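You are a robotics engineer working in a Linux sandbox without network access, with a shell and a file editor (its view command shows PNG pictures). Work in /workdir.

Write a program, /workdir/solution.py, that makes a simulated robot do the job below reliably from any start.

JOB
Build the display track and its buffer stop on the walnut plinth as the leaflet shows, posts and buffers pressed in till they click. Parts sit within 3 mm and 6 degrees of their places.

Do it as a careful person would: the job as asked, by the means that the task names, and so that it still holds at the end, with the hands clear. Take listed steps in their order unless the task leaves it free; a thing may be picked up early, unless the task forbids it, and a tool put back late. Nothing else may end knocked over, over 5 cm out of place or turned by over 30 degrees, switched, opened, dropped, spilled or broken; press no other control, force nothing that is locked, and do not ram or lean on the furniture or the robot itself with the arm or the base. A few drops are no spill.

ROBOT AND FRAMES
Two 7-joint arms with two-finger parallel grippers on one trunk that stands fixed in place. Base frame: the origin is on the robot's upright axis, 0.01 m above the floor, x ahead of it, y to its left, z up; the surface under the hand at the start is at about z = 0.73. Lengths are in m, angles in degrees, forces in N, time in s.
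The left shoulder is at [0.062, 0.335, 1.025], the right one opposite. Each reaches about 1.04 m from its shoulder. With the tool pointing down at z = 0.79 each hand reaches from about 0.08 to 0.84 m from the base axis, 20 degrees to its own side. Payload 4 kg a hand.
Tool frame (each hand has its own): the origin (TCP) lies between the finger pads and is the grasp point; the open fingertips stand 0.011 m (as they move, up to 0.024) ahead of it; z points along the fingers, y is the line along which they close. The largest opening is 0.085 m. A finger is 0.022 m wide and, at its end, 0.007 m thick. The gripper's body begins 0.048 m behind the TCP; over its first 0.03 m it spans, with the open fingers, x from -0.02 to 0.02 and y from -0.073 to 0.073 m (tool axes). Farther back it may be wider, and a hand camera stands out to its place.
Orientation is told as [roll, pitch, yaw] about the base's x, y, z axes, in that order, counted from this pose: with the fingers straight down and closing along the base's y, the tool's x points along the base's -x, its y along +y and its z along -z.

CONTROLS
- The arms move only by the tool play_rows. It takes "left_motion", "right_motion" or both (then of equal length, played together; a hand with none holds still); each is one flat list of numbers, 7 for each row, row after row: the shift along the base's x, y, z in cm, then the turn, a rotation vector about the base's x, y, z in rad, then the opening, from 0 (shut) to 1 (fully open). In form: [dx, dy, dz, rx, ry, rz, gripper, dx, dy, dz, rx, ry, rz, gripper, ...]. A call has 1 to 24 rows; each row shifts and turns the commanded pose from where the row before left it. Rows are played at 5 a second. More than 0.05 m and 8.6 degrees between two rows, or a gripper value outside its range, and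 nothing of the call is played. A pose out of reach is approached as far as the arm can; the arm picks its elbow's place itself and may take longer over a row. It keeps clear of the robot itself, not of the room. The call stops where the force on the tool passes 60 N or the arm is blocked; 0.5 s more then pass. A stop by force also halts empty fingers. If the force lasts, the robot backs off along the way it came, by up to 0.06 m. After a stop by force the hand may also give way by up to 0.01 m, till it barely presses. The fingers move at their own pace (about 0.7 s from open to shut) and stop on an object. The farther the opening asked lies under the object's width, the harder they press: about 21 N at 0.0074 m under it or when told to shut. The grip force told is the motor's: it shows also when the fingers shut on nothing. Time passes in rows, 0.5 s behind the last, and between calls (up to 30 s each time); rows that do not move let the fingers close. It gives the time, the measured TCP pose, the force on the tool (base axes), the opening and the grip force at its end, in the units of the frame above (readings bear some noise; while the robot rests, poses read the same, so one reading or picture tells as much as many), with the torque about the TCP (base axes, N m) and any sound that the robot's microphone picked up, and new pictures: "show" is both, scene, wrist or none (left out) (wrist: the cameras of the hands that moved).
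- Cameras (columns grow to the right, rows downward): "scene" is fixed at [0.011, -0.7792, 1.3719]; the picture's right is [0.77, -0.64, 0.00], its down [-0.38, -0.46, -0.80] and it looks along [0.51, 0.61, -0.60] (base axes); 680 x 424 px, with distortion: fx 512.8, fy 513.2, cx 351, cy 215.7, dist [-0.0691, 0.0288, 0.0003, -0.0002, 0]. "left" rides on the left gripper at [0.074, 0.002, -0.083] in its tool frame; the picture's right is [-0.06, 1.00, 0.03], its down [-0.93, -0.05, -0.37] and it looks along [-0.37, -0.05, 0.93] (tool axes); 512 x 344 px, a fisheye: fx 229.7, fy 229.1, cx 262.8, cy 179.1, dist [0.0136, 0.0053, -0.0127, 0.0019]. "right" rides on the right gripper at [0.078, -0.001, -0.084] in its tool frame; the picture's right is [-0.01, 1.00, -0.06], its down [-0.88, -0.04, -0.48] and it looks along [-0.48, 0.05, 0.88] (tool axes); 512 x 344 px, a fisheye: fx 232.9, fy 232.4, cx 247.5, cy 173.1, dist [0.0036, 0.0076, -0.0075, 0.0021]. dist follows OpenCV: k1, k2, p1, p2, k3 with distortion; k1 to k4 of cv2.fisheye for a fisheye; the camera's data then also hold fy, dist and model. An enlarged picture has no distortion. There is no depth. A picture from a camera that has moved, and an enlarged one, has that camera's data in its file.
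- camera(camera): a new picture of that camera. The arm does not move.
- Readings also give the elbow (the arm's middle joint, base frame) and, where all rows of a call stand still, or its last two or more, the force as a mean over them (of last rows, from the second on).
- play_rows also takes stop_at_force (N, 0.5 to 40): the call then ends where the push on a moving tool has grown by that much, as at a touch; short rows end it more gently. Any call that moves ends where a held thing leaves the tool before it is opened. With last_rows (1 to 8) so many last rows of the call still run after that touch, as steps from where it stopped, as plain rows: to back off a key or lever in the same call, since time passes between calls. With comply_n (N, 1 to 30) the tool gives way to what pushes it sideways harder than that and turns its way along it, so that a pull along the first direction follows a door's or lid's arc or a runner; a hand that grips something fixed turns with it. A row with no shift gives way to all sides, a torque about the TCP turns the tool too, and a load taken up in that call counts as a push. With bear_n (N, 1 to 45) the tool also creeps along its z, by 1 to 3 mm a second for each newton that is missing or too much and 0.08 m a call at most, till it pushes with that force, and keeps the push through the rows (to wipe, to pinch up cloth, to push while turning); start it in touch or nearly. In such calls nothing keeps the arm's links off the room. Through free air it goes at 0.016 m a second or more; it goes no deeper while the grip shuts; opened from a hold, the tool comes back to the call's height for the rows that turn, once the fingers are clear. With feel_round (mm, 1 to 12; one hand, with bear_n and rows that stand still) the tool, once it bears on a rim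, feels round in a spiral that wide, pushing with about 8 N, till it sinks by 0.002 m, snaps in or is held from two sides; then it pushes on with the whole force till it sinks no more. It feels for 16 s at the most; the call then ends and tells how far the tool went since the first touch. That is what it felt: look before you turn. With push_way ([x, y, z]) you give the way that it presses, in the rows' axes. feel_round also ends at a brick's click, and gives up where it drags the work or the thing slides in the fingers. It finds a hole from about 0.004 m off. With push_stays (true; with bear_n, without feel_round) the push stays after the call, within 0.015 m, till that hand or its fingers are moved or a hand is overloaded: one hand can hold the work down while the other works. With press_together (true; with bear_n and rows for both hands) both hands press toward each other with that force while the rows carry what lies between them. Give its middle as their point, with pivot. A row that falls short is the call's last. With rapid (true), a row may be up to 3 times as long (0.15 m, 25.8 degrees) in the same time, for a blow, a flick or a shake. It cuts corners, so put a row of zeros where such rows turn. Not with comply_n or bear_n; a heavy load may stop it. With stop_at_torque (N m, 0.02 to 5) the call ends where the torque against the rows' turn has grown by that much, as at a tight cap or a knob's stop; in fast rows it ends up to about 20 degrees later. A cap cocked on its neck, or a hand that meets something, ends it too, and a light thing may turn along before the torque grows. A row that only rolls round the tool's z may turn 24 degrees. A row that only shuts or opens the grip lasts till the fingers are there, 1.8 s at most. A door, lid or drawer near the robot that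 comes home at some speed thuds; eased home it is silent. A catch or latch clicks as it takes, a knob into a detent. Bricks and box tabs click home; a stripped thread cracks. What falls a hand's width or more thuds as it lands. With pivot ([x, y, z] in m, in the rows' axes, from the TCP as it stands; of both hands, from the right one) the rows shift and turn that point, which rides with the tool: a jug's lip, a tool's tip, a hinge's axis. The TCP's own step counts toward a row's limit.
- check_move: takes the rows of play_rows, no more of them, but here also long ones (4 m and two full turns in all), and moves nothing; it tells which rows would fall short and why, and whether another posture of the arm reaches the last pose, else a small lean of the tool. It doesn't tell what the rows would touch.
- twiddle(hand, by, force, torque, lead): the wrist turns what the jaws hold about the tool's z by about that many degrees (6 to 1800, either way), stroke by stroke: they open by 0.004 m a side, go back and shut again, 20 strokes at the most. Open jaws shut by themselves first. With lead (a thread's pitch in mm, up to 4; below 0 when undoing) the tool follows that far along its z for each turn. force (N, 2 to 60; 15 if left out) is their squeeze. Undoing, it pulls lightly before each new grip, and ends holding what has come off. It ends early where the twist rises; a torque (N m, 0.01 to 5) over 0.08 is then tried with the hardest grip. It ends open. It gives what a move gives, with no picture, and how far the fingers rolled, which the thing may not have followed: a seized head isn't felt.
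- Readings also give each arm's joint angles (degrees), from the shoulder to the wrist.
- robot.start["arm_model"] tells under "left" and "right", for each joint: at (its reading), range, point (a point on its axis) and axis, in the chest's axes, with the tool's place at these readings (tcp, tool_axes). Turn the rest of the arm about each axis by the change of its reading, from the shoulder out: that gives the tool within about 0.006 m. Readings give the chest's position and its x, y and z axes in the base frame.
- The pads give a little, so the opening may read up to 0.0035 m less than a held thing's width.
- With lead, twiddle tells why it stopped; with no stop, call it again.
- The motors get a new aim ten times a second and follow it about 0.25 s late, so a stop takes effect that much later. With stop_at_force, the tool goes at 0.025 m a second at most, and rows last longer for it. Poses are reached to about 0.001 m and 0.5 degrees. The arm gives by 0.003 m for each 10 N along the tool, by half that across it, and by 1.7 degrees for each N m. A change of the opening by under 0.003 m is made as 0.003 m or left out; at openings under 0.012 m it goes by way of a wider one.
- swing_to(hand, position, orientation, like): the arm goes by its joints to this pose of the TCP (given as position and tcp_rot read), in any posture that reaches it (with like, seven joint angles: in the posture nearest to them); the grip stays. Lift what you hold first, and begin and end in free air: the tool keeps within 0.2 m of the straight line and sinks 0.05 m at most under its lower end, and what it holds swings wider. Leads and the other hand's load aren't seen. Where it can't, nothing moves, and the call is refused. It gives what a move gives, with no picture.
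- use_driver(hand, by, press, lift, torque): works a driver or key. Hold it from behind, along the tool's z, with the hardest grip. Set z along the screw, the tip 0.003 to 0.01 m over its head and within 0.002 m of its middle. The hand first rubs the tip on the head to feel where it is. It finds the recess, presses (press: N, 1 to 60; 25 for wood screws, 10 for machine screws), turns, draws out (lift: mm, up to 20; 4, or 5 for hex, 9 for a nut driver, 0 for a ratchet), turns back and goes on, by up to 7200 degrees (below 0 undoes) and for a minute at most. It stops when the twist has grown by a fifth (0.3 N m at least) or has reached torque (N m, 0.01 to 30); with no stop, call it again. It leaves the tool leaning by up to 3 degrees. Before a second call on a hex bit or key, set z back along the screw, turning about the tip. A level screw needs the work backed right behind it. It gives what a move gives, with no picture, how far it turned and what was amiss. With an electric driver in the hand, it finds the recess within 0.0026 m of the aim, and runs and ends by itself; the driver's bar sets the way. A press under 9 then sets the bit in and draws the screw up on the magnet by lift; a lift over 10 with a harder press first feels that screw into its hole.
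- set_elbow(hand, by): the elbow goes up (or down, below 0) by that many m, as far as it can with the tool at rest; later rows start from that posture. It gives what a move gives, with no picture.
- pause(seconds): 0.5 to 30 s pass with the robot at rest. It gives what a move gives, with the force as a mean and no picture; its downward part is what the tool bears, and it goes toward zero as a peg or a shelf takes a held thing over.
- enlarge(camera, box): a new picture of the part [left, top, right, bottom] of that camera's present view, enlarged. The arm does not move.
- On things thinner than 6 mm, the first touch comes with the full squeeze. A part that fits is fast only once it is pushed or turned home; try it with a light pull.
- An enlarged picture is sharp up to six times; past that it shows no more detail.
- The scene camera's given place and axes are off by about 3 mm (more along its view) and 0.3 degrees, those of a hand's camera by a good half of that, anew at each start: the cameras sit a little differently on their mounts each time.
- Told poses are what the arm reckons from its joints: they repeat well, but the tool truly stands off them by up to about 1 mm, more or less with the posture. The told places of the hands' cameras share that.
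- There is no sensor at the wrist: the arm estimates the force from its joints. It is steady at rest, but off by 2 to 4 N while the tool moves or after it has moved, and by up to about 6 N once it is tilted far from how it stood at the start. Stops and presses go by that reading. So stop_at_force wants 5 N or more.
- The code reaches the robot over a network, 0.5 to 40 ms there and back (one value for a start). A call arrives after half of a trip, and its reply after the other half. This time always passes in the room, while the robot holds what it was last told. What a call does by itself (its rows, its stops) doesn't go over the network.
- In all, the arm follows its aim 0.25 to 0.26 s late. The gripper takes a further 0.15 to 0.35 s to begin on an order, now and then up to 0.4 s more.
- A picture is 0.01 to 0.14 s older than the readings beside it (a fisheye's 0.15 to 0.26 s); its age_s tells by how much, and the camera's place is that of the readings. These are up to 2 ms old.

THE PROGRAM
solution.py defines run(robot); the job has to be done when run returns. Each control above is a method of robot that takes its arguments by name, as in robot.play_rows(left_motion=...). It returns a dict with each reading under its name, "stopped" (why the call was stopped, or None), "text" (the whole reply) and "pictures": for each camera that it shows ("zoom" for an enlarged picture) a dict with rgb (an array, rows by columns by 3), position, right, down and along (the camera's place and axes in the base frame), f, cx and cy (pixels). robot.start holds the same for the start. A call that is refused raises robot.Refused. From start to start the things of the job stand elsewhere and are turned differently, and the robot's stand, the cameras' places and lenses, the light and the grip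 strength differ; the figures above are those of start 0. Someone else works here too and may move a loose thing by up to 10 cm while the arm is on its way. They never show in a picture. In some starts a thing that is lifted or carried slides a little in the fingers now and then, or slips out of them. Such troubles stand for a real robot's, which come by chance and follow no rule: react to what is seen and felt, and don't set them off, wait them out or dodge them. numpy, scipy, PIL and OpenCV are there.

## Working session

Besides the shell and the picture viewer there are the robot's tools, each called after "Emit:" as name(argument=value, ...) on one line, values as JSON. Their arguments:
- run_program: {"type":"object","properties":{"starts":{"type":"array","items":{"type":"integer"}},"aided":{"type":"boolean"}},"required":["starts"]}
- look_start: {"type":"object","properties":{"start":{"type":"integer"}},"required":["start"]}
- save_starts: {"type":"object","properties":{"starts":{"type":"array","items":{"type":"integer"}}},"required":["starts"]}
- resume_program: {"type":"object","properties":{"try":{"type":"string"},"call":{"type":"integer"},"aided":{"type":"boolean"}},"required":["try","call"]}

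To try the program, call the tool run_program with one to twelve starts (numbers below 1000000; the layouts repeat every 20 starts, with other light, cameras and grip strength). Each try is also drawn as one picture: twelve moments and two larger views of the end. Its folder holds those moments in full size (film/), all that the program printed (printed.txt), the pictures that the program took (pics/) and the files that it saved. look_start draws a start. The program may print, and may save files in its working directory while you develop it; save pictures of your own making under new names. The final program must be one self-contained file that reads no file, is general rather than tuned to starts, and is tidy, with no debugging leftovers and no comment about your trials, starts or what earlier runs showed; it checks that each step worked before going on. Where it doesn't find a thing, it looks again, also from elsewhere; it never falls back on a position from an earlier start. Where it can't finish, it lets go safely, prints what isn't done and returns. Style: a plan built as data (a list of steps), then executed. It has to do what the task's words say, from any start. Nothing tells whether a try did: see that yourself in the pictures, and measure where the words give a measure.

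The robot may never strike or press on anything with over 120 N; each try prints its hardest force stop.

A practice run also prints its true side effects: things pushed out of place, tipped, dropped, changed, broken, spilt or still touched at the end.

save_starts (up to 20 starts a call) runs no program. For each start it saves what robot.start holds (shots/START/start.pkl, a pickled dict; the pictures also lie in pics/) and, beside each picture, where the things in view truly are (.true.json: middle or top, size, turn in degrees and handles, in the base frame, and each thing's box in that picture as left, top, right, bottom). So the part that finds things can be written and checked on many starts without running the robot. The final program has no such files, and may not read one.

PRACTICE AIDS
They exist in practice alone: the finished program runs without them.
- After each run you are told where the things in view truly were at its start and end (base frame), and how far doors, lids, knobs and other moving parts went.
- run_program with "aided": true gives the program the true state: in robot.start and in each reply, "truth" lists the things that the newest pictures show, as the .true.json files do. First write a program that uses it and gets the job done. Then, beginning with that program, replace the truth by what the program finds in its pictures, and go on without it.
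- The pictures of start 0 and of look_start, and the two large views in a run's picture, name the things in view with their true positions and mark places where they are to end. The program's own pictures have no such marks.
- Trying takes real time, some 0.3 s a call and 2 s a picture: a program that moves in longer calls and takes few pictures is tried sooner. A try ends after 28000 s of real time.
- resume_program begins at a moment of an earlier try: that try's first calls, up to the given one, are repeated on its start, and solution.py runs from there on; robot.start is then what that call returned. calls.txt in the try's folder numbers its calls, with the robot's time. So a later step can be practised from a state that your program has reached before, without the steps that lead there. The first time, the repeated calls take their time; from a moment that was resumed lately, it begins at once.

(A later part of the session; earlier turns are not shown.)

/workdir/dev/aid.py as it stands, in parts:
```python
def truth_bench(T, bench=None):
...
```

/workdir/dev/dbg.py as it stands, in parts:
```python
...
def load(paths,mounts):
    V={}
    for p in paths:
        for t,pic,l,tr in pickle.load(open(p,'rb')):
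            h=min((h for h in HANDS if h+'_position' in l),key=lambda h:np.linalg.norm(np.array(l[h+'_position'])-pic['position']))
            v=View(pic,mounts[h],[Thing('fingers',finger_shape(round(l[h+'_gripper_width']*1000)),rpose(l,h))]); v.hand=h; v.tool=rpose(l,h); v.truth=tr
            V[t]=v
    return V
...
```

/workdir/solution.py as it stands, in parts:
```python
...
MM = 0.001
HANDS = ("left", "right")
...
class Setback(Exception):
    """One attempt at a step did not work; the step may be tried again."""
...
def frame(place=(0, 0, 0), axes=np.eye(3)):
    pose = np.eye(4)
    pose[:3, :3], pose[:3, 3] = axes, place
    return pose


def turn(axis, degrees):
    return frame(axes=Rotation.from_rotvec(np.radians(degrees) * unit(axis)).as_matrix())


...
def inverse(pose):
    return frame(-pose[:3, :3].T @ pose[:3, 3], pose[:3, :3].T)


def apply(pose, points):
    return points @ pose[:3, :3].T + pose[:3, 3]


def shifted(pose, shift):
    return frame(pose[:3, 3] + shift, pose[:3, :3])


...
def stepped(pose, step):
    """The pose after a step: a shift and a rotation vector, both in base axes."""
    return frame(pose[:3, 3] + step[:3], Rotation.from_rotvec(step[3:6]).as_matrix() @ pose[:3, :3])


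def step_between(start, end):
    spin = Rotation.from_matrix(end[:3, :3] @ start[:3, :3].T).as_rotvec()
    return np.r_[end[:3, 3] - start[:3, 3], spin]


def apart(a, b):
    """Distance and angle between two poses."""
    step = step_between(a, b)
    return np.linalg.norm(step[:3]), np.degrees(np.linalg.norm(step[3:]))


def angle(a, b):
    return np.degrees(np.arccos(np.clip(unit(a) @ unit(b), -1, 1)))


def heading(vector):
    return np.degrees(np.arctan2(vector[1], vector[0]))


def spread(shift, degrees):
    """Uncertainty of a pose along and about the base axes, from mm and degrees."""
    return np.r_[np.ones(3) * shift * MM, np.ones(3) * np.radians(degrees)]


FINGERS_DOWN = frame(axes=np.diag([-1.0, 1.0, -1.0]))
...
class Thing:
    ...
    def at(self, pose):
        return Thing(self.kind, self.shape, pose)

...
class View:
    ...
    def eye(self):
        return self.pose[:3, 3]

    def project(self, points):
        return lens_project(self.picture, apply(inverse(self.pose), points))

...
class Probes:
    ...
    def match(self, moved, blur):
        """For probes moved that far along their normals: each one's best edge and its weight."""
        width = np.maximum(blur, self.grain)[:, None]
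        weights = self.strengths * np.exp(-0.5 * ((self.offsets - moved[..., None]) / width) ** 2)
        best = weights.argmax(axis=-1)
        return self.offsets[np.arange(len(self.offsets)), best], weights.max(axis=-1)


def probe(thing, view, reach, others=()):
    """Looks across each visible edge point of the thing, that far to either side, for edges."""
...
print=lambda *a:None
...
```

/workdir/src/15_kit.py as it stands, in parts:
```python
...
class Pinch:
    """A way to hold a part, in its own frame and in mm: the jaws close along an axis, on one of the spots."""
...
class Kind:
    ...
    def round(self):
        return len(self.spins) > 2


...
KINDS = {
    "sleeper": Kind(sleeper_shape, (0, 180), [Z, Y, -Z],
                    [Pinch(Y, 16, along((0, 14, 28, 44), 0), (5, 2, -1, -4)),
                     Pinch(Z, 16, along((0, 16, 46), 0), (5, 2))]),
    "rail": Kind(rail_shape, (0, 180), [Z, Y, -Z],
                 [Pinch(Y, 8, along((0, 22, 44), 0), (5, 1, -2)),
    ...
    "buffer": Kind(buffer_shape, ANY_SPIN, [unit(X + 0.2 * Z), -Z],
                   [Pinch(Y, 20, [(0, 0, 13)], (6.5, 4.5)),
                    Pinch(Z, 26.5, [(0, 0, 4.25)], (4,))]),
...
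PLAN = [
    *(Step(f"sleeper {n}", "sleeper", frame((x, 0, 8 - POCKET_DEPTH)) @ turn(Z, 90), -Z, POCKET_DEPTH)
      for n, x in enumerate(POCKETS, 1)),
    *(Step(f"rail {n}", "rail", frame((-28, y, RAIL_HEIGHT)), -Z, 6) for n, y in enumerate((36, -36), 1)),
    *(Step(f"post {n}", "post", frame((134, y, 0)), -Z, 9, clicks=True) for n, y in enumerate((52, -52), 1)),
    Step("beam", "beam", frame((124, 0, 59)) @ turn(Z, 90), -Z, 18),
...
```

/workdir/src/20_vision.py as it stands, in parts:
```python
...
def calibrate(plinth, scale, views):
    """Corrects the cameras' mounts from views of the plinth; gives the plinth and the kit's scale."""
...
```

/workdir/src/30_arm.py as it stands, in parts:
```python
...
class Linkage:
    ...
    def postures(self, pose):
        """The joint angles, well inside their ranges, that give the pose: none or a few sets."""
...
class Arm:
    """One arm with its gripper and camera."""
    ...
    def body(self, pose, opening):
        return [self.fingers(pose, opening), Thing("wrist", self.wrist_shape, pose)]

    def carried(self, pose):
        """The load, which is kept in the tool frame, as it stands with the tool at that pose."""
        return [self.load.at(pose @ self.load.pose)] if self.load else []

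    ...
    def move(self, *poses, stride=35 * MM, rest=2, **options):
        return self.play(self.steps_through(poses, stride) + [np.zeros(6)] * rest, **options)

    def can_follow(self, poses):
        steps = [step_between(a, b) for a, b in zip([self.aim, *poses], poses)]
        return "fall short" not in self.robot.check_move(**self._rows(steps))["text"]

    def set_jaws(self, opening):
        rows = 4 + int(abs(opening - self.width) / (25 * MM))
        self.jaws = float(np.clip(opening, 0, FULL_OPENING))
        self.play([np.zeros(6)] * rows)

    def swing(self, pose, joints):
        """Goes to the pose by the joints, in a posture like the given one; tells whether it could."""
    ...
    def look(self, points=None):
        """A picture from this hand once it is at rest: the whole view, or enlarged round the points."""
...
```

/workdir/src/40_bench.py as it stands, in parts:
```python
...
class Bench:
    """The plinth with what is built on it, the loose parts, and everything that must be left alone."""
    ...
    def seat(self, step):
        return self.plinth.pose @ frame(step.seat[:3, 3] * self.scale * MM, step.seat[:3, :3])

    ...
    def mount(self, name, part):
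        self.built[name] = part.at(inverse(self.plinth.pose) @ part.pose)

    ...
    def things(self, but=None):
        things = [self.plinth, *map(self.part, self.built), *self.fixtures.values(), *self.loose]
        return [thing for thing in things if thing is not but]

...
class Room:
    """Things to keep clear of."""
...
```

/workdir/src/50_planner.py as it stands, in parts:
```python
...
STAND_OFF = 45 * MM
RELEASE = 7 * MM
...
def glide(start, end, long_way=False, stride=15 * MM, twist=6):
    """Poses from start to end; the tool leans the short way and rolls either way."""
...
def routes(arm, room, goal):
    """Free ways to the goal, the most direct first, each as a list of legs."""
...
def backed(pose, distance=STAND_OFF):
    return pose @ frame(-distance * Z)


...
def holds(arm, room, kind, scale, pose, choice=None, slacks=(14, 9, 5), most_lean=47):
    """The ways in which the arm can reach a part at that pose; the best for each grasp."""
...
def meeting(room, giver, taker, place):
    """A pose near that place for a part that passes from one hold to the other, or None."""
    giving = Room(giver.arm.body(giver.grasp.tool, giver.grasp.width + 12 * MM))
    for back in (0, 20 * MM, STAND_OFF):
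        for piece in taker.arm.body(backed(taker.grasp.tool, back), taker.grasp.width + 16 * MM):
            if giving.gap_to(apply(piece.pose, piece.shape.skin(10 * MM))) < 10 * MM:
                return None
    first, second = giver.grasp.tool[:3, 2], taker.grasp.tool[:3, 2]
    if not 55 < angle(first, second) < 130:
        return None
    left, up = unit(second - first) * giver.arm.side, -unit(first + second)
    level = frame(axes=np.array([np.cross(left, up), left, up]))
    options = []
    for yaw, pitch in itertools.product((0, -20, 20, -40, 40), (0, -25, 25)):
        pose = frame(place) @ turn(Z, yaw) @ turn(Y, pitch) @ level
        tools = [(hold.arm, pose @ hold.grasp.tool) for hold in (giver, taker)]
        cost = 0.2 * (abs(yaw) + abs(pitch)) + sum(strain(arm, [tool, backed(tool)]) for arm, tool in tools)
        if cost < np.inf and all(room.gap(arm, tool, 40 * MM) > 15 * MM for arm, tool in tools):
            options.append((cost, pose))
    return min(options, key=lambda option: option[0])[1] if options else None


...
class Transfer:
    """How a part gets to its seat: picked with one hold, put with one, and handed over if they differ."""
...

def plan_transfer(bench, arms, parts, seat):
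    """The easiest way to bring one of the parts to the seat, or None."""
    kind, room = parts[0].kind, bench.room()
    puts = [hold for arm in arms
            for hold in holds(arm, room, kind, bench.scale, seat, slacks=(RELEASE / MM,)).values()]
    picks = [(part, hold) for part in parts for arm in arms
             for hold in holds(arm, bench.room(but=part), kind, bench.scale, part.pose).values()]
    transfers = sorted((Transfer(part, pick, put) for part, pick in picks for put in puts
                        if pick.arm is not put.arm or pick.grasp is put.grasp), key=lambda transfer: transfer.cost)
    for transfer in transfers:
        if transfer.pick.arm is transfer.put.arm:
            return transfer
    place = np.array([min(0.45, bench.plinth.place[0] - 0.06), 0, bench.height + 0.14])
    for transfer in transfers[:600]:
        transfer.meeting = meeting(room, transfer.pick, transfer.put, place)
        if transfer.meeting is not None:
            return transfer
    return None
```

```bash
cd /workdir && python3 - <<'E'
s=open('src/15_kit.py').read()
s=s.replace("[Pinch(Y, 20, [(0, 0, 13)], (6.5, 4.5)),","[Pinch(Y, 20, [(0, 0, 20), (0, 0, 21.5)], (6.5, 4.5)),")
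open('src/15_kit.py','w').write(s)
s=open('src/50_planner.py').read()
i=s.index('def plan_transfer')
s=s[:i]+'''def plan_transfer(bench, arms, parts, seat):
    """The easiest way to bring one of the parts to the seat, or None."""
    kind, room = parts[0].kind, bench.room()
    puts = {arm: holds(arm, room, kind, bench.scale, seat, slacks=(RELEASE / MM,)) for arm in arms}

    def picks(arm, choice=None):
        return [(part, pick) for part in parts
                for pick in holds(arm, bench.room(but=part), kind, bench.scale, part.pose, choice).values()]

    direct = [Transfer(part, pick, puts[arm][pick.grasp]) for arm in arms for part, pick in picks(arm, puts[arm])]
    if direct:
        return min(direct, key=lambda transfer: transfer.cost)
    passed = [Transfer(part, pick, put) for giver, taker in itertools.permutations(arms)
              for part, pick in picks(giver) for put in puts[taker].values()]
    place = np.array([min(0.45, bench.plinth.place[0] - 0.06), 0, bench.height + 0.14])
    for transfer in sorted(passed, key=lambda transfer: transfer.cost)[:2000]:
        transfer.meeting = meeting(room, transfer.pick, transfer.put, place)
        if transfer.meeting is not None:
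            return transfer
    return None


'''
s=s.replace('''    giving = Room(giver.arm.body(giver.grasp.tool, giver.grasp.width + 12 * MM))
''','''    first, second = giver.grasp.tool[:3, 2], taker.grasp.tool[:3, 2]
    if not 55 < angle(first, second) < 130 or apart(giver.grasp.tool, taker.grasp.tool)[0] < 40 * MM:
        return None
    giving = Room(giver.arm.body(giver.grasp.tool, giver.grasp.width + 12 * MM))
''').replace('''    first, second = giver.grasp.tool[:3, 2], taker.grasp.tool[:3, 2]
    if not 55 < angle(first, second) < 130:
        return None
''','')
open('src/50_planner.py','w').write(s)
s=open('src/30_arm.py').read()
s=s.replace('''    def can_follow(self''','''    def nudge(self, goal, **options):
        """Moves by what the readings say is still missing to the goal."""
        return self.move(stepped(self.aim, step_between(self.pose, goal)), **options)

    def can_follow(self''')
open('src/30_arm.py','w').write(s)
E
cat > src/70_builder.py <<'E'
# --------------------------------------------------------------------------
# Building
# --------------------------------------------------------------------------

def sliding(shift, degrees):
    """Uncertainty of a pose that can only slide and turn on a plane across the third axis."""
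    return spread(np.array([shift, shift, 0.7]), np.array([0.5, 0.5, degrees]))


class Builder:
    """Does the steps with both arms, and keeps the bench up to date."""

    def __init__(self, robot):
        self.arms = [Arm(robot, hand) for hand in HANDS]
        self.bench = None

    def other(self, arm):
        return self.arms[arm is self.arms[0]]

    def travel(self, arm, goal):
        other = self.other(arm)
        room = self.bench.room(extra=other.body(other.pose, other.width))
        for legs in routes(arm, room, goal):
            if arm.can_follow([pose for leg in legs for pose in glide(*leg, 0.2, 40)]):
                poses = [pose for leg in legs for pose in (*glide(*leg, 34 * MM, 7.5), leg[1])]
                if not arm.move(*poses, rest=1):
                    raise Setback(f"the {arm.hand} hand was stopped on its way")
                return
        raise Setback(f"the {arm.hand} hand has no free way")

    def park(self, arm):
        goal = frame((0.32, 0.5 * arm.side, self.bench.height + 0.24)) @ turn(Z, 90 * arm.side) @ FINGERS_DOWN
        if apart(arm.pose, goal)[0] > 20 * MM:
            self.travel(arm, goal)

    def refit(self, thing, views, doubt):
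        return fit(thing, views, doubt, self.bench.things(but=thing))

    def see_load(self, arm, view, shift, degrees):
        pose = arm.pose
        doubt = spread(shift, degrees) if KINDS[arm.load.kind].round else sliding(shift, degrees)
        part, score = fit(arm.carried(pose)[0], [view], doubt, axes=pose[:3, [2, 0, 1]])
        arm.load = part.at(inverse(pose) @ part.pose)

    def pick(self, part, hold):
        arm = hold.arm
        arm.set_jaws(hold.opening)
        self.travel(arm, backed(hold.tool))
        seen, score = self.refit(part, [arm.look(part.corners)], sliding(3, 3))
        tool = seen.pose @ inverse(part.pose) @ hold.tool
        part.pose = seen.pose
        arm.nudge(backed(tool, 25 * MM))
        arm.nudge(tool, stop_at_force=8)
        arm.set_jaws(0)
        self.bench.loose.remove(part)
        arm.load = part.at(inverse(arm.pose) @ part.pose)
        arm.move(shifted(arm.aim, 15 * MM * Z), shifted(arm.aim, STAND_OFF * Z), stride=10 * MM)
        self.see_load(arm, arm.look(arm.carried(arm.pose)[0].corners), 2, 4)

    def hand_over(self, transfer):
        giver, taker = transfer.pick.arm, transfer.put.arm
        self.travel(giver, transfer.meeting @ inverse(giver.load.pose))
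        taker.set_jaws(transfer.put.grasp.width + 16 * MM)
        self.travel(taker, backed(transfer.meeting @ transfer.put.grasp.tool))
        part = giver.carried(giver.pose)[0]
        part, score = fit(part, [taker.look(part.corners)], spread(2, 2), giver.body(giver.pose, giver.width))
        taker.nudge(backed(part.pose @ transfer.put.grasp.tool, 25 * MM))
        taker.nudge(part.pose @ transfer.put.grasp.tool, stop_at_force=8)
        taker.set_jaws(0)
        giver.set_jaws(transfer.pick.grasp.width + 12 * MM)
        giver.load, taker.load = None, part.at(inverse(taker.pose) @ part.pose)
        giver.move(backed(giver.aim, 60 * MM), stride=15 * MM)
        self.park(giver)
        self.see_load(taker, taker.look(taker.carried(taker.pose)[0].corners), 2, 4)

    def watch(self, arm, step, slack):
        bench = self.bench
        part = arm.carried(arm.pose)[0]
        corners = [part.corners, part.at(bench.seat(step)).corners]
        corners = np.vstack(corners)
        view = arm.look(np.vstack([corners + d * 15 * MM for d in (X, -X, Y, -Y)]))
        self.see_load(arm, view, slack / 2, slack)
        work, score = fit(bench.work(), [view], spread(slack, slack / 3), arm.carried(arm.pose) + bench.loose)
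        bench.plinth.pose = work.pose

    def insert(self, step, hold):
        arm, bench = hold.arm, self.bench
        spin = inverse(bench.seat(step)) @ hold.pose
        depth = step.depth * MM * bench.scale

        def short_of(distance):
            return shifted(bench.seat(step) @ spin @ inverse(arm.load.pose), -distance * bench.way(step))

        self.travel(arm, shifted(short_of(depth + 10 * MM), 35 * MM * Z))
        self.watch(arm, step, 3)
        arm.nudge(short_of(depth + 10 * MM), stride=12 * MM)
        arm.nudge(short_of(depth + 6 * MM))
        self.watch(arm, step, 1.5)
        for gap in (4, 2.5, 1.5):
            arm.nudge(short_of(depth + gap * MM))
            note("lined", step_between(short_of(depth + gap * MM), arm.pose) * 1000)
        arm.nudge(short_of(-3 * MM), stride=2 * MM, stop_at_force=7)
        note("short", step_between(short_of(0), arm.pose) * 1000)
        EXPERIMENT(self, arm, step, short_of)
        bench.mount(step.name, arm.load.at(bench.seat(step)))
        arm.set_jaws(hold.opening)
        arm.load = None
        arm.move(backed(arm.aim), stride=12 * MM)
        part = bench.part(step.name)
        view = arm.look(part.corners)
        part, score = fit(part, [view], spread(2, 2), [bench.plinth])
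        note("seen", ps(inverse(bench.seat(step)) @ part.pose))

    def do(self, step):
        parts = [part for part in self.bench.loose if part.kind == step.kind]
        transfer = plan_transfer(self.bench, self.arms, parts, self.bench.seat(step))
        if transfer is None:
            raise Setback("no grasp")
        self.park(self.other(transfer.pick.arm))
        self.pick(transfer.part, transfer.pick)
        if transfer.meeting is not None:
            self.hand_over(transfer)
        self.insert(step, transfer.put)


E
cat > dev/trace.py <<'E'

import pickle,time,traceback,os
np.set_printoptions(precision=2,suppress=True,linewidth=200)
_L=open('trace.txt','w'); _N=[0,0]
def note(*a): print(*a,file=_L,flush=True)
def ps(T): return f"{T[:3,3]*1000} {Rotation.from_matrix(T[:3,:3]).as_euler('xyz',degrees=True)}"
class Spy:
    def __init__(s,r): s._r=r; s.start=r.start; s.Refused=r.Refused; s.truth=r.start.get('truth')
    def __getattr__(s,n):
        def f(**k):
            r=getattr(s._r,n)(**k); _N[0]+=1
            if r.get('truth'): s.truth=r['truth']
            if n in('play_rows','swing_to','pause'):
                for h in HANDS:
                    if h+'_motion' in k or k.get('hand')==h:
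                        m=np.array(k.get(h+'_motion',[0]*7)).reshape(-1,7); o={a:b for a,b in k.items() if 'motion' not in a and n=='play_rows'}
                        extra=[l for l in r['text'].split('\n') if l.strip() and not l.startswith(('left_','right_','chest','time_s'))]
                        note(f"  #{_N[0]} t{r['time_s']:.0f} {h[0]} n{len(m)} d{m[:,:3].sum(0)*10} {o or ''} -> {np.array(r[h+'_position'])*1000} F{np.array(r[h+'_contact_force'])} w{r[h+'_gripper_width']*1000:.1f} g{r[h+'_grip_force']} J7 {r[h+'_joint angles'][6]} | {' '.join(extra)[:330]}")
            elif n=='check_move' and 'fall short' in r['text']: note('  check:',r['text'][:300])
            return r
        return f
def draw(things,v,others=(),label=''):
    im=v.picture['rgb'][:,:,::-1].copy()
    for t in things:
        p=probe(t,v,1.2*MM,[o for o in others if o is not t])
        if not len(p.points): continue
        w=p.match(np.zeros(len(p.points)),.3*MM)[1]
        for u,a in zip(v.project(p.points),w):
            cv2.circle(im,tuple(int(c*16) for c in u),12,(0,int(255*min(1,2*a)),int(255*min(1,2-2*a))) if a>.25 else (255,0,255),-1,cv2.LINE_AA,4)
    cv2.putText(im,label,(3,14),0,.5,(0,0,0),3); cv2.putText(im,label,(3,14),0,.5,(0,255,255),1)
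    return im
_fit=fit
def fit(thing,views,doubt,others=(),axes=np.eye(3)):
    t,sc=_fit(thing,views,doubt,others,axes)
    if not QUIET[0]:
        _N[1]+=1; d=step_between(thing.pose,t.pose)
        note(f"  fit{_N[1]} {thing.kind} {sc:.2f} moved {d[:3]*1000} {np.degrees(d[3:])}")
        cv2.imwrite(f'f{_N[1]:03d}.jpg',draw([t],views[-1],others,f'{_N[1]} {thing.kind} {sc:.2f}'),[1,92])
    return t,sc
QUIET=[False]
E
cat > dev/e4.py <<'E'
def aided_setup(robot):
    B=Builder(robot); T=list(robot.start['truth'])
    for a in B.arms:
        g=frame([.38,a.side*.3,1.06])@FINGERS_DOWN; a.swing(g,a.linkage.postures(g)[0]); a.look(); T+=robot.truth
    T=list({(t['name'],round(t['centre'][0]*50),round(t['centre'][1]*50)):t for t in T}.values())
    B.bench=b=truth_bench(T); views=[]
    P=frame(b.plinth.place)@turn(Z,heading(b.plinth.pose[:3,0])%180-90)
    for a in B.arms:
        B.park(B.other(a))
        pts=apply(P,np.array([[x,y,0] for x in(-.08,.08) for y in (-.05*a.side,.18*a.side)]))
        for x,y,z,yaw,tx,ty in [(0,.09,.08,20,0,-20),(-.02,.07,.09,100,-25,0),(-.02,.09,.09,100,15,0),(-.04,.07,.11,170,0,-10)]:
            g=P@frame([x,y*a.side,z])@turn(X,tx*a.side)@turn(Y,ty)@turn(Z,yaw*a.side)@FINGERS_DOWN
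            B.travel(a,g); views.append(a.look(pts))
    QUIET[0]=True; pl,s=calibrate(b.plinth,b.scale,views); QUIET[0]=False
    note('cal',s,b.scale,ps(pl.pose),ps(b.plinth.pose),[ps(a.mount.offset) for a in B.arms])
    for v in views: fit(pl,[v],spread(1,.3))
    B.bench=truth_bench(T,Bench(pl,s))
    return B
def EXPERIMENT(B,arm,step,short_of):
    if step.kind=='post':
        for f in (15,15):
            if arm.clicks: break
            arm.nudge(short_of(-10*MM),stride=2*MM,stop_at_force=f); note("short", step_between(short_of(0), arm.pose) * 1000)
        arm.clicks=0
def run(robot):
    robot=Spy(robot); B=aided_setup(robot)
    for st in PLAN:
        note('==',st.name)
        try: B.do(st)
        except Setback as e:
            note('SETBACK',e)
            if any(a.load for a in B.arms): break
E
cat src/*.py dev/trace.py dev/aid.py dev/e4.py > solution.py
```

```text
(no output)
```

Emit:
run_program(starts=[1], aided=true)

```text
start 1: the program ran to its end; ended at 451 s after 314 calls; force stops 0; side effects: tk beam was dropped, not set down; picture: runs/008_start1/film.png
truly, at the start (base frame, m): walnut track plinth middle [0.439, 0.038, 0.744], turned -78.0 degrees; oak sleeper middle [0.538, 0.383, 0.742], turned 32.0 degrees; oak sleeper middle [0.309, 0.286, 0.742], turned -125.0 degrees; oak sleeper middle [0.279, 0.472, 0.742], turned 73.0 degrees; oak sleeper middle [0.396, 0.41, 0.742], turned -7.0 degrees; oak sleeper middle [0.523, 0.463, 0.742], turned 89.0 degrees; oak sleeper middle [0.455, 0.282, 0.742], turned 39.0 degrees; black rail middle [0.3, 0.04, 0.749], turned -73.0 degrees; black rail middle [0.334, 0.051, 0.749], turned -73.0 degrees; red stop beam middle [0.412, -0.31, 0.741], turned 15.0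 degrees; brass stop lantern middle [0.339, -0.108, 0.752], turned -72.0 degrees; buffer stop post middle [0.52, -0.215, 0.777], turned 101.0 degrees; buffer stop post middle [0.573, -0.205, 0.777], turned 101.0 degrees; black buffer middle [0.435, -0.178, 0.742], turned -110.0 degrees; black buffer middle [0.634, -0.309, 0.742], turned 161.0 degrees; buffer parts holder middle [0.552, -0.236, 0.742], turned -79.0 degrees
truly, at the end (base frame, m): walnut track plinth middle [0.439, 0.038, 0.744], turned -78.0 degrees; oak sleeper middle [0.437, 0.045, 0.757], turned -78.0 degrees; oak sleeper middle [0.429, 0.087, 0.757], turned -78.0 degrees; oak sleeper middle [0.455, -0.038, 0.757], turned 102.0 degrees; oak sleeper middle [0.411, 0.169, 0.757], turned -78.0 degrees; oak sleeper middle [0.42, 0.128, 0.757], turned -78.0 degrees; oak sleeper middle [0.446, 0.004, 0.757], turned -78.0 degrees; black rail middle [0.467, 0.072, 0.767], turned 102.0 degrees; black rail middle [0.4, 0.057, 0.767], turned 102.0 degrees; red stop beam middle [0.345, -0.152, 0.745], turned -99.0 degrees; brass stop lantern middle [0.316, -0.11, 0.741], turned -85.0 degrees; buffer stop post middle [0.515, -0.077, 0.781], turned -78.0 degrees; buffer stop post middle [0.417, -0.098, 0.781], turned -78.0 degrees; black buffer middle [0.435, -0.178, 0.742], turned -110.0 degrees; black buffer middle [0.634, -0.309, 0.742], turned 161.0 degrees; buffer parts holder middle [0.551, -0.236, 0.742], turned -79.0 degrees
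```

```bash
cd /workdir; grep -v '^  #' runs/008_start1/trace.txt | cut -c1-260 | head -150
```

```text
cal 0.9615368323187565 0.9588235294117646 [439.17  37.79 752.89] [ -0.2   -0.02 -77.95] [439.  38. 754.] [  0.   0. -78.] ['[0.12 0.01 0.96] [0.02 0.14 0.01]', '[ 0.95  0.03 -2.02] [-0.05 -0.1   0.05]']
  fit1 plinth 0.88 moved [ 0.07 -0.06 -0.06] [ 0.02 -0.02 -0.01]
  fit2 plinth 0.92 moved [-0.28 -0.09  0.09] [-0.01 -0.02 -0.04]
  fit3 plinth 0.88 moved [-0.07 -0.01 -0.01] [ 0.04 -0.02  0.  ]
  fit4 plinth 0.93 moved [0.04 0.1  0.05] [-0.   -0.01 -0.02]
  fit5 plinth 0.87 moved [ 0.13  0.07 -0.08] [-0.05  0.01 -0.02]
  fit6 plinth 0.91 moved [ 0.03 -0.13 -0.06] [ 0.02 -0.02  0.01]
  fit7 plinth 0.88 moved [-0.2   0.15  0.1 ] [-0.02 -0.03 -0.02]
  fit8 plinth 0.92 moved [ 0.15  0.01 -0.06] [ 0.02 -0.02  0.  ]
== sleeper 1
  fit9 sleeper 0.91 moved [-0.15 -0.19 -0.06] [0.03 0.01 0.08]
  fit10 sleeper 0.84 moved [ 0.14  0.25 -0.26] [ 0.37 -0.    0.12]
  fit11 sleeper 0.79 moved [ 0.09 -0.1  -0.19] [-0.02  0.13 -0.01]
  fit12 work 0.89 moved [ 0.09 -0.48  0.07] [-0.02 -0.21 -0.03]
  fit13 sleeper 0.84 moved [-0.42 -0.12  0.02] [ 0.02 -0.03 -0.01]
  fit14 work 0.84 moved [-0.23  0.16  0.22] [ 0.09 -0.06  0.03]
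lined [-0.36  0.21 -0.32 -3.18 -2.79 -0.96]
lined [ 0.64 -0.49 -0.12  0.49  5.13 -0.95]
lined [-0.06  0.51 -0.22  4.75 -6.45  0.81]
short [-0.07  0.01 -1.17  1.94 -1.69  0.8 ]
  fit15 sleeper 0.89 moved [-0.41 -0.04 -0.76] [0.1  0.29 0.02]
seen [-0.41  0.04 -0.76] [0.16 0.27 0.02]
== sleeper 2
  fit16 sleeper 0.88 moved [-0.59 -0.34 -0.15] [-0.01 -0.05 -0.49]
  fit17 sleeper 0.85 moved [-0.05  0.24 -0.2 ] [0.02 0.42 0.06]
  fit18 sleeper 0.78 moved [-0.22  0.1  -0.13] [-0.01  0.15  0.03]
  fit19 work 0.80 moved [-0.13  0.24 -0.12] [-0.28 -0.11 -0.  ]
  fit20 sleeper 0.83 moved [-0.29 -0.12 -0.13] [ 0.02 -0.08 -0.04]
  fit21 work 0.78 moved [ 0.18 -0.09  0.24] [-0.04 -0.24  0.07]
lined [-0.41  0.34  0.25 -3.23  0.01  4.37]
lined [ 0.58 -0.05 -0.25 -3.23  0.02 -4.36]
lined [-0.73 -0.04  0.25  5.3   1.86  0.9 ]
short [ 0.13 -0.71 -0.81  5.3   1.85 -0.85]
  fit22 sleeper 0.89 moved [-0.19 -0.56 -0.3 ] [ 0.32  0.55 -0.04]
seen [-0.3 -0.5 -0.3] [ 0.43  0.47 -0.04]
== sleeper 3
  fit23 sleeper 0.89 moved [-0.27  0.14 -0.17] [0.03 0.05 0.36]
  fit24 sleeper 0.86 moved [ 0.37 -0.47  0.03] [-0.16 -0.2   0.2 ]
  fit25 sleeper 0.81 moved [-0.42  0.34  0.18] [-0.01  0.03 -0.07]
  fit26 work 0.74 moved [-0.09 -0.52 -0.44] [0.18 0.31 0.05]
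  fit27 sleeper 0.80 moved [-0.1  -0.21 -0.26] [-0.04  0.2  -0.01]
  fit28 work 0.81 moved [ 0.23  0.17 -0.33] [-0.22 -0.18 -0.02]
lined [-0.48 -0.42  0.24  8.54  0.84 -4.54]
lined [ 0.11  0.59 -0.06  0.6   4.52  4.16]
lined [ 0.61 -0.11  0.34 -1.35 -3.03 -4.58]
short [ 0.08  0.03  0.09 -1.7  -1.33  0.66]
  fit29 sleeper 0.88 moved [-0.22  0.1   0.2 ] [0.26 0.63 0.  ]
seen [-0.19  0.14  0.21] [0.39 0.57 0.01]
== sleeper 4
  fit30 sleeper 0.87 moved [-0.04  0.01 -0.2 ] [-0.01 -0.01  0.3 ]
  fit31 sleeper 0.83 moved [-0.39 -0.84 -0.29] [-0.21 -0.15 -0.21]
  fit32 sleeper 0.79 moved [ 0.14 -0.32  0.11] [0.01 0.2  0.11]
  fit33 work 0.81 moved [-0.34  0.76 -0.01] [-0.01  0.42  0.04]
  fit34 sleeper 0.86 moved [0.03 0.06 0.07] [ 0.04 -0.28 -0.06]
  fit35 work 0.78 moved [0.05 0.17 0.21] [-0.02  0.    0.  ]
lined [ 0.37 -0.1   0.13 -2.35  0.74  0.93]
lined [-0.12  0.21 -0.47 -1.98 -0.97  0.93]
lined [-0.12  0.11  0.43  0.33  4.89 -6.07]
short [-0.01 -0.55 -0.63  5.21 -1.2  -2.58]
  fit36 sleeper 0.90 moved [ 0.43 -0.14 -0.03] [ 0.34 -0.31 -0.04]
seen [ 0.4  -0.22 -0.03] [ 0.27 -0.37 -0.04]
== sleeper 5
  fit37 sleeper 0.90 moved [0.24 0.1  0.18] [-0.04 -0.03  0.47]
  fit38 sleeper 0.85 moved [ 0.01  0.08 -0.31] [ 0.18  0.16 -0.03]
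  fit39 sleeper 0.84 moved [-0.05  0.1  -0.05] [-0.01 -0.01 -0.06]
  fit40 work 0.80 moved [ 0.12 -0.5  -0.08] [ 0.4  -0.12 -0.06]
  fit41 sleeper 0.82 moved [-0.35 -0.31  0.03] [-0.01  0.1  -0.02]
  fit42 work 0.76 moved [-0.09 -0.12  0.12] [-0.02 -0.11 -0.01]
lined [ 0.48 -0.34 -0.23  1.2  -1.5  -2.65]
lined [-0.12 -0.34 -0.43  1.2  -1.5  -2.65]
lined [-0.23 -0.34  0.37  1.21 -1.49  6.08]
short [-0.03 -0.04 -0.58  0.47  1.92 -0.9 ]
  fit43 sleeper 0.88 moved [-0.22  0.1  -0.35] [ 0.25  0.4  -0.12]
seen [-0.2   0.14 -0.35] [ 0.33  0.34 -0.12]
== sleeper 6
  fit44 sleeper 0.92 moved [-0.62  0.09 -0.18] [-0.01  0.03 -0.1 ]
  fit45 sleeper 0.84 moved [ 0.05  1.49 -0.15] [0.01 0.3  0.07]
  fit46 sleeper 0.79 moved [-0.07 -0.36 -0.  ] [0.01 0.13 0.03]
  fit47 work 0.81 moved [-0.3   0.55 -0.6 ] [-0.35  0.19 -0.15]
  fit48 sleeper 0.82 moved [0.42 0.27 0.36] [-0.03 -0.21 -0.01]
  fit49 work 0.82 moved [-0.12  0.14  0.06] [-0.05 -0.02  0.  ]
lined [-0.14 -0.63  0.07  9.34  1.65 -6.09]
lined [ 0.16  0.08 -0.33 -3.5  -2.8   2.78]
lined [-0.24  0.59  0.17  0.01  5.07  3.16]
short [ 0.17  0.23 -0.08 -0.56 -0.4  -1.62]
  fit50 sleeper 0.92 moved [ 0.04  0.1  -0.17] [ 0.44 -0.12 -0.11]
seen [ 0.06  0.1  -0.17] [ 0.4  -0.21 -0.11]
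== rail 1
  fit51 rail 0.75 moved [-0.54  0.73 -0.41] [-0.24 -0.1  -0.51]
  fit52 rail 0.90 moved [ 0.23  0.11 -0.23] [-0.31 -0.08 -0.03]
  fit53 rail 0.87 moved [-0.19  0.01 -0.02] [-0.17 -0.05 -0.01]
  fit54 work 0.83 moved [ 0.1  -0.19  0.29] [0.43 0.08 0.18]
  fit55 rail 0.84 moved [-0.05  0.01 -0.06] [ 0.11  0.02 -0.  ]
  fit56 work 0.84 moved [-0.17  0.13 -0.29] [ 0.05 -0.04  0.05]
lined [ 0.5  -0.13 -0.52 -5.8  -3.08  1.09]
lined [-0.2  -0.13  0.18 -2.52  6.55  1.04]
lined [ 0.01 -0.23  0.68  4.79 -2.59 -4.15]
short [ 0.72 -0.24 -0.15  5.77  1.2   1.08]
  fit57 rail 0.77 moved [ 0.16  0.53 -0.65] [-0.18 -0.15  0.09]
seen [-0.49  0.27 -0.65] [ 0.11 -0.2   0.09]
== rail 2
  fit58 rail 0.81 moved [ 0.32 -0.06 -0.31] [-0.24 -0.02 -0.49]
  fit59 rail 0.89 moved [-0.31 -0.2  -0.39] [-0.78 -0.26 -0.07]
  fit60 rail 0.91 moved [-0.5  -0.03 -0.15] [-0.23 -0.09  0.05]
  fit61 work 0.83 moved [ 0.45 -0.24  0.43] [-0.04 -0.18 -0.1 ]
  fit62 rail 0.87 moved [ 0.06  0.02 -0.01] [-0.06 -0.01  0.  ]
  fit63 work 0.80 moved [-0.33  0.08  0.17] [-0.02  0.06 -0.03]
lined [ 0.3  -0.24  0.62  3.96 -5.31  0.76]
lined [ 0.3  -0.04  0.02 -2.01  5.91  0.69]
lined [ 0.19 -0.04  0.12 -5.67 -2.02  0.74]
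short [ 0.09 -0.04 -1.21  9.69  1.27  0.74]
  fit64 rail 0.76 moved [-0.38  0.08 -1.17] [-0.12  0.52  0.09]
seen [-0.16 -0.36 -1.17] [-0.53 -0.01  0.09]
== post 1
  fit65 post 0.75 moved [-0.02 -0.11 -0.25] [ 0.23  0.02 -0.3 ]
  fit66 post 0.68 moved [ 0.14  0.14 -0.03] [-0.09 -0.22  0.01]
  fit67 post 0.83 moved [-0.3   0.24 -0.16] [0.42 0.11 0.06]
  fit68 work 0.82 moved [ 0.26 -0.25  0.21] [0.07 0.05 0.01]
  fit69 post 0.82 moved [-0.05 -0.09  0.39] [-0.37 -0.08  0.03]
  fit70 work 0.64 moved [0.   0.06 0.38] [-0.04 -0.11  0.03]
lined [-0.34 -0.14  0.21  1.17 -1.17  0.24]
lined [-0.25 -0.24 -0.59  1.17 -1.17  0.24]
lined [-0.25 -0.24  0.41  1.17 -1.17  0.24]
short [-0.16  0.26  0.06 -0.54 -1.53  1.99]
short [-0.16  0.26 -0.24 -2.97  1.53  1.97]
short [-0.16  0.26 -0.24 -2.97  1.53  1.97]
  fit71 post 0.78 moved [-0.36  0.52  0.35] [ 0.39  0.09 -0.17]
seen [-0.58 -0.25  0.35] [-0.01  0.4  -0.17]
== post 2
  fit72 post 0.76 moved [-0.08 -0.03 -0.33] [ 0.23 -0.01 -0.32]
  fit73 post 0.69 moved [-0.37  0.08 -0.08] [-0.15 -0.32 -0.05]
  fit74 post 0.82 moved [-0.41 -0.   -0.15] [0.3  0.13 0.1 ]
  fit75 work 0.76 moved [-0.06 -0.26 -1.06] [-0.01 -0.07 -0.01]
  fit76 post 0.84 moved [0.27 0.22 0.14] [ 0.06  0.   -0.05]
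  fit77 work 0.70 moved [0.25 0.04 0.1 ] [-0.09 -0.01 -0.04]
lined [ 0.36  0.49  0.45  1.07  0.67 -2.59]
lined [-0.14 -0.31 -0.25  1.07  0.67 -2.59]
lined [ 0.36  0.29 -0.25  1.07  0.67  6.14]
short [ 0.13  0.31  8.    1.44 -1.04  4.41]
short [ 0.23  0.21  6.4   1.44 -1.04  2.66]
short [ 0.53  0.21  0.5  -0.63  0.3  -0.85]
  fit78 post 0.76 moved [0.04 1.13 0.63] [ 0.27  0.16 -0.03]
seen [-1.1   0.28  0.63] [-0.1   0.3  -0.03]
== beam
  fit79 beam 0.66 moved [-0.74 -0.22  0.09] [ 0.03 -0.1   0.06]
  fit80 beam 0.67 moved [ 0.45  0.49 -0.02] [-0.01 -0.09 -0.05]
SETBACK the right hand was stopped on its way
```

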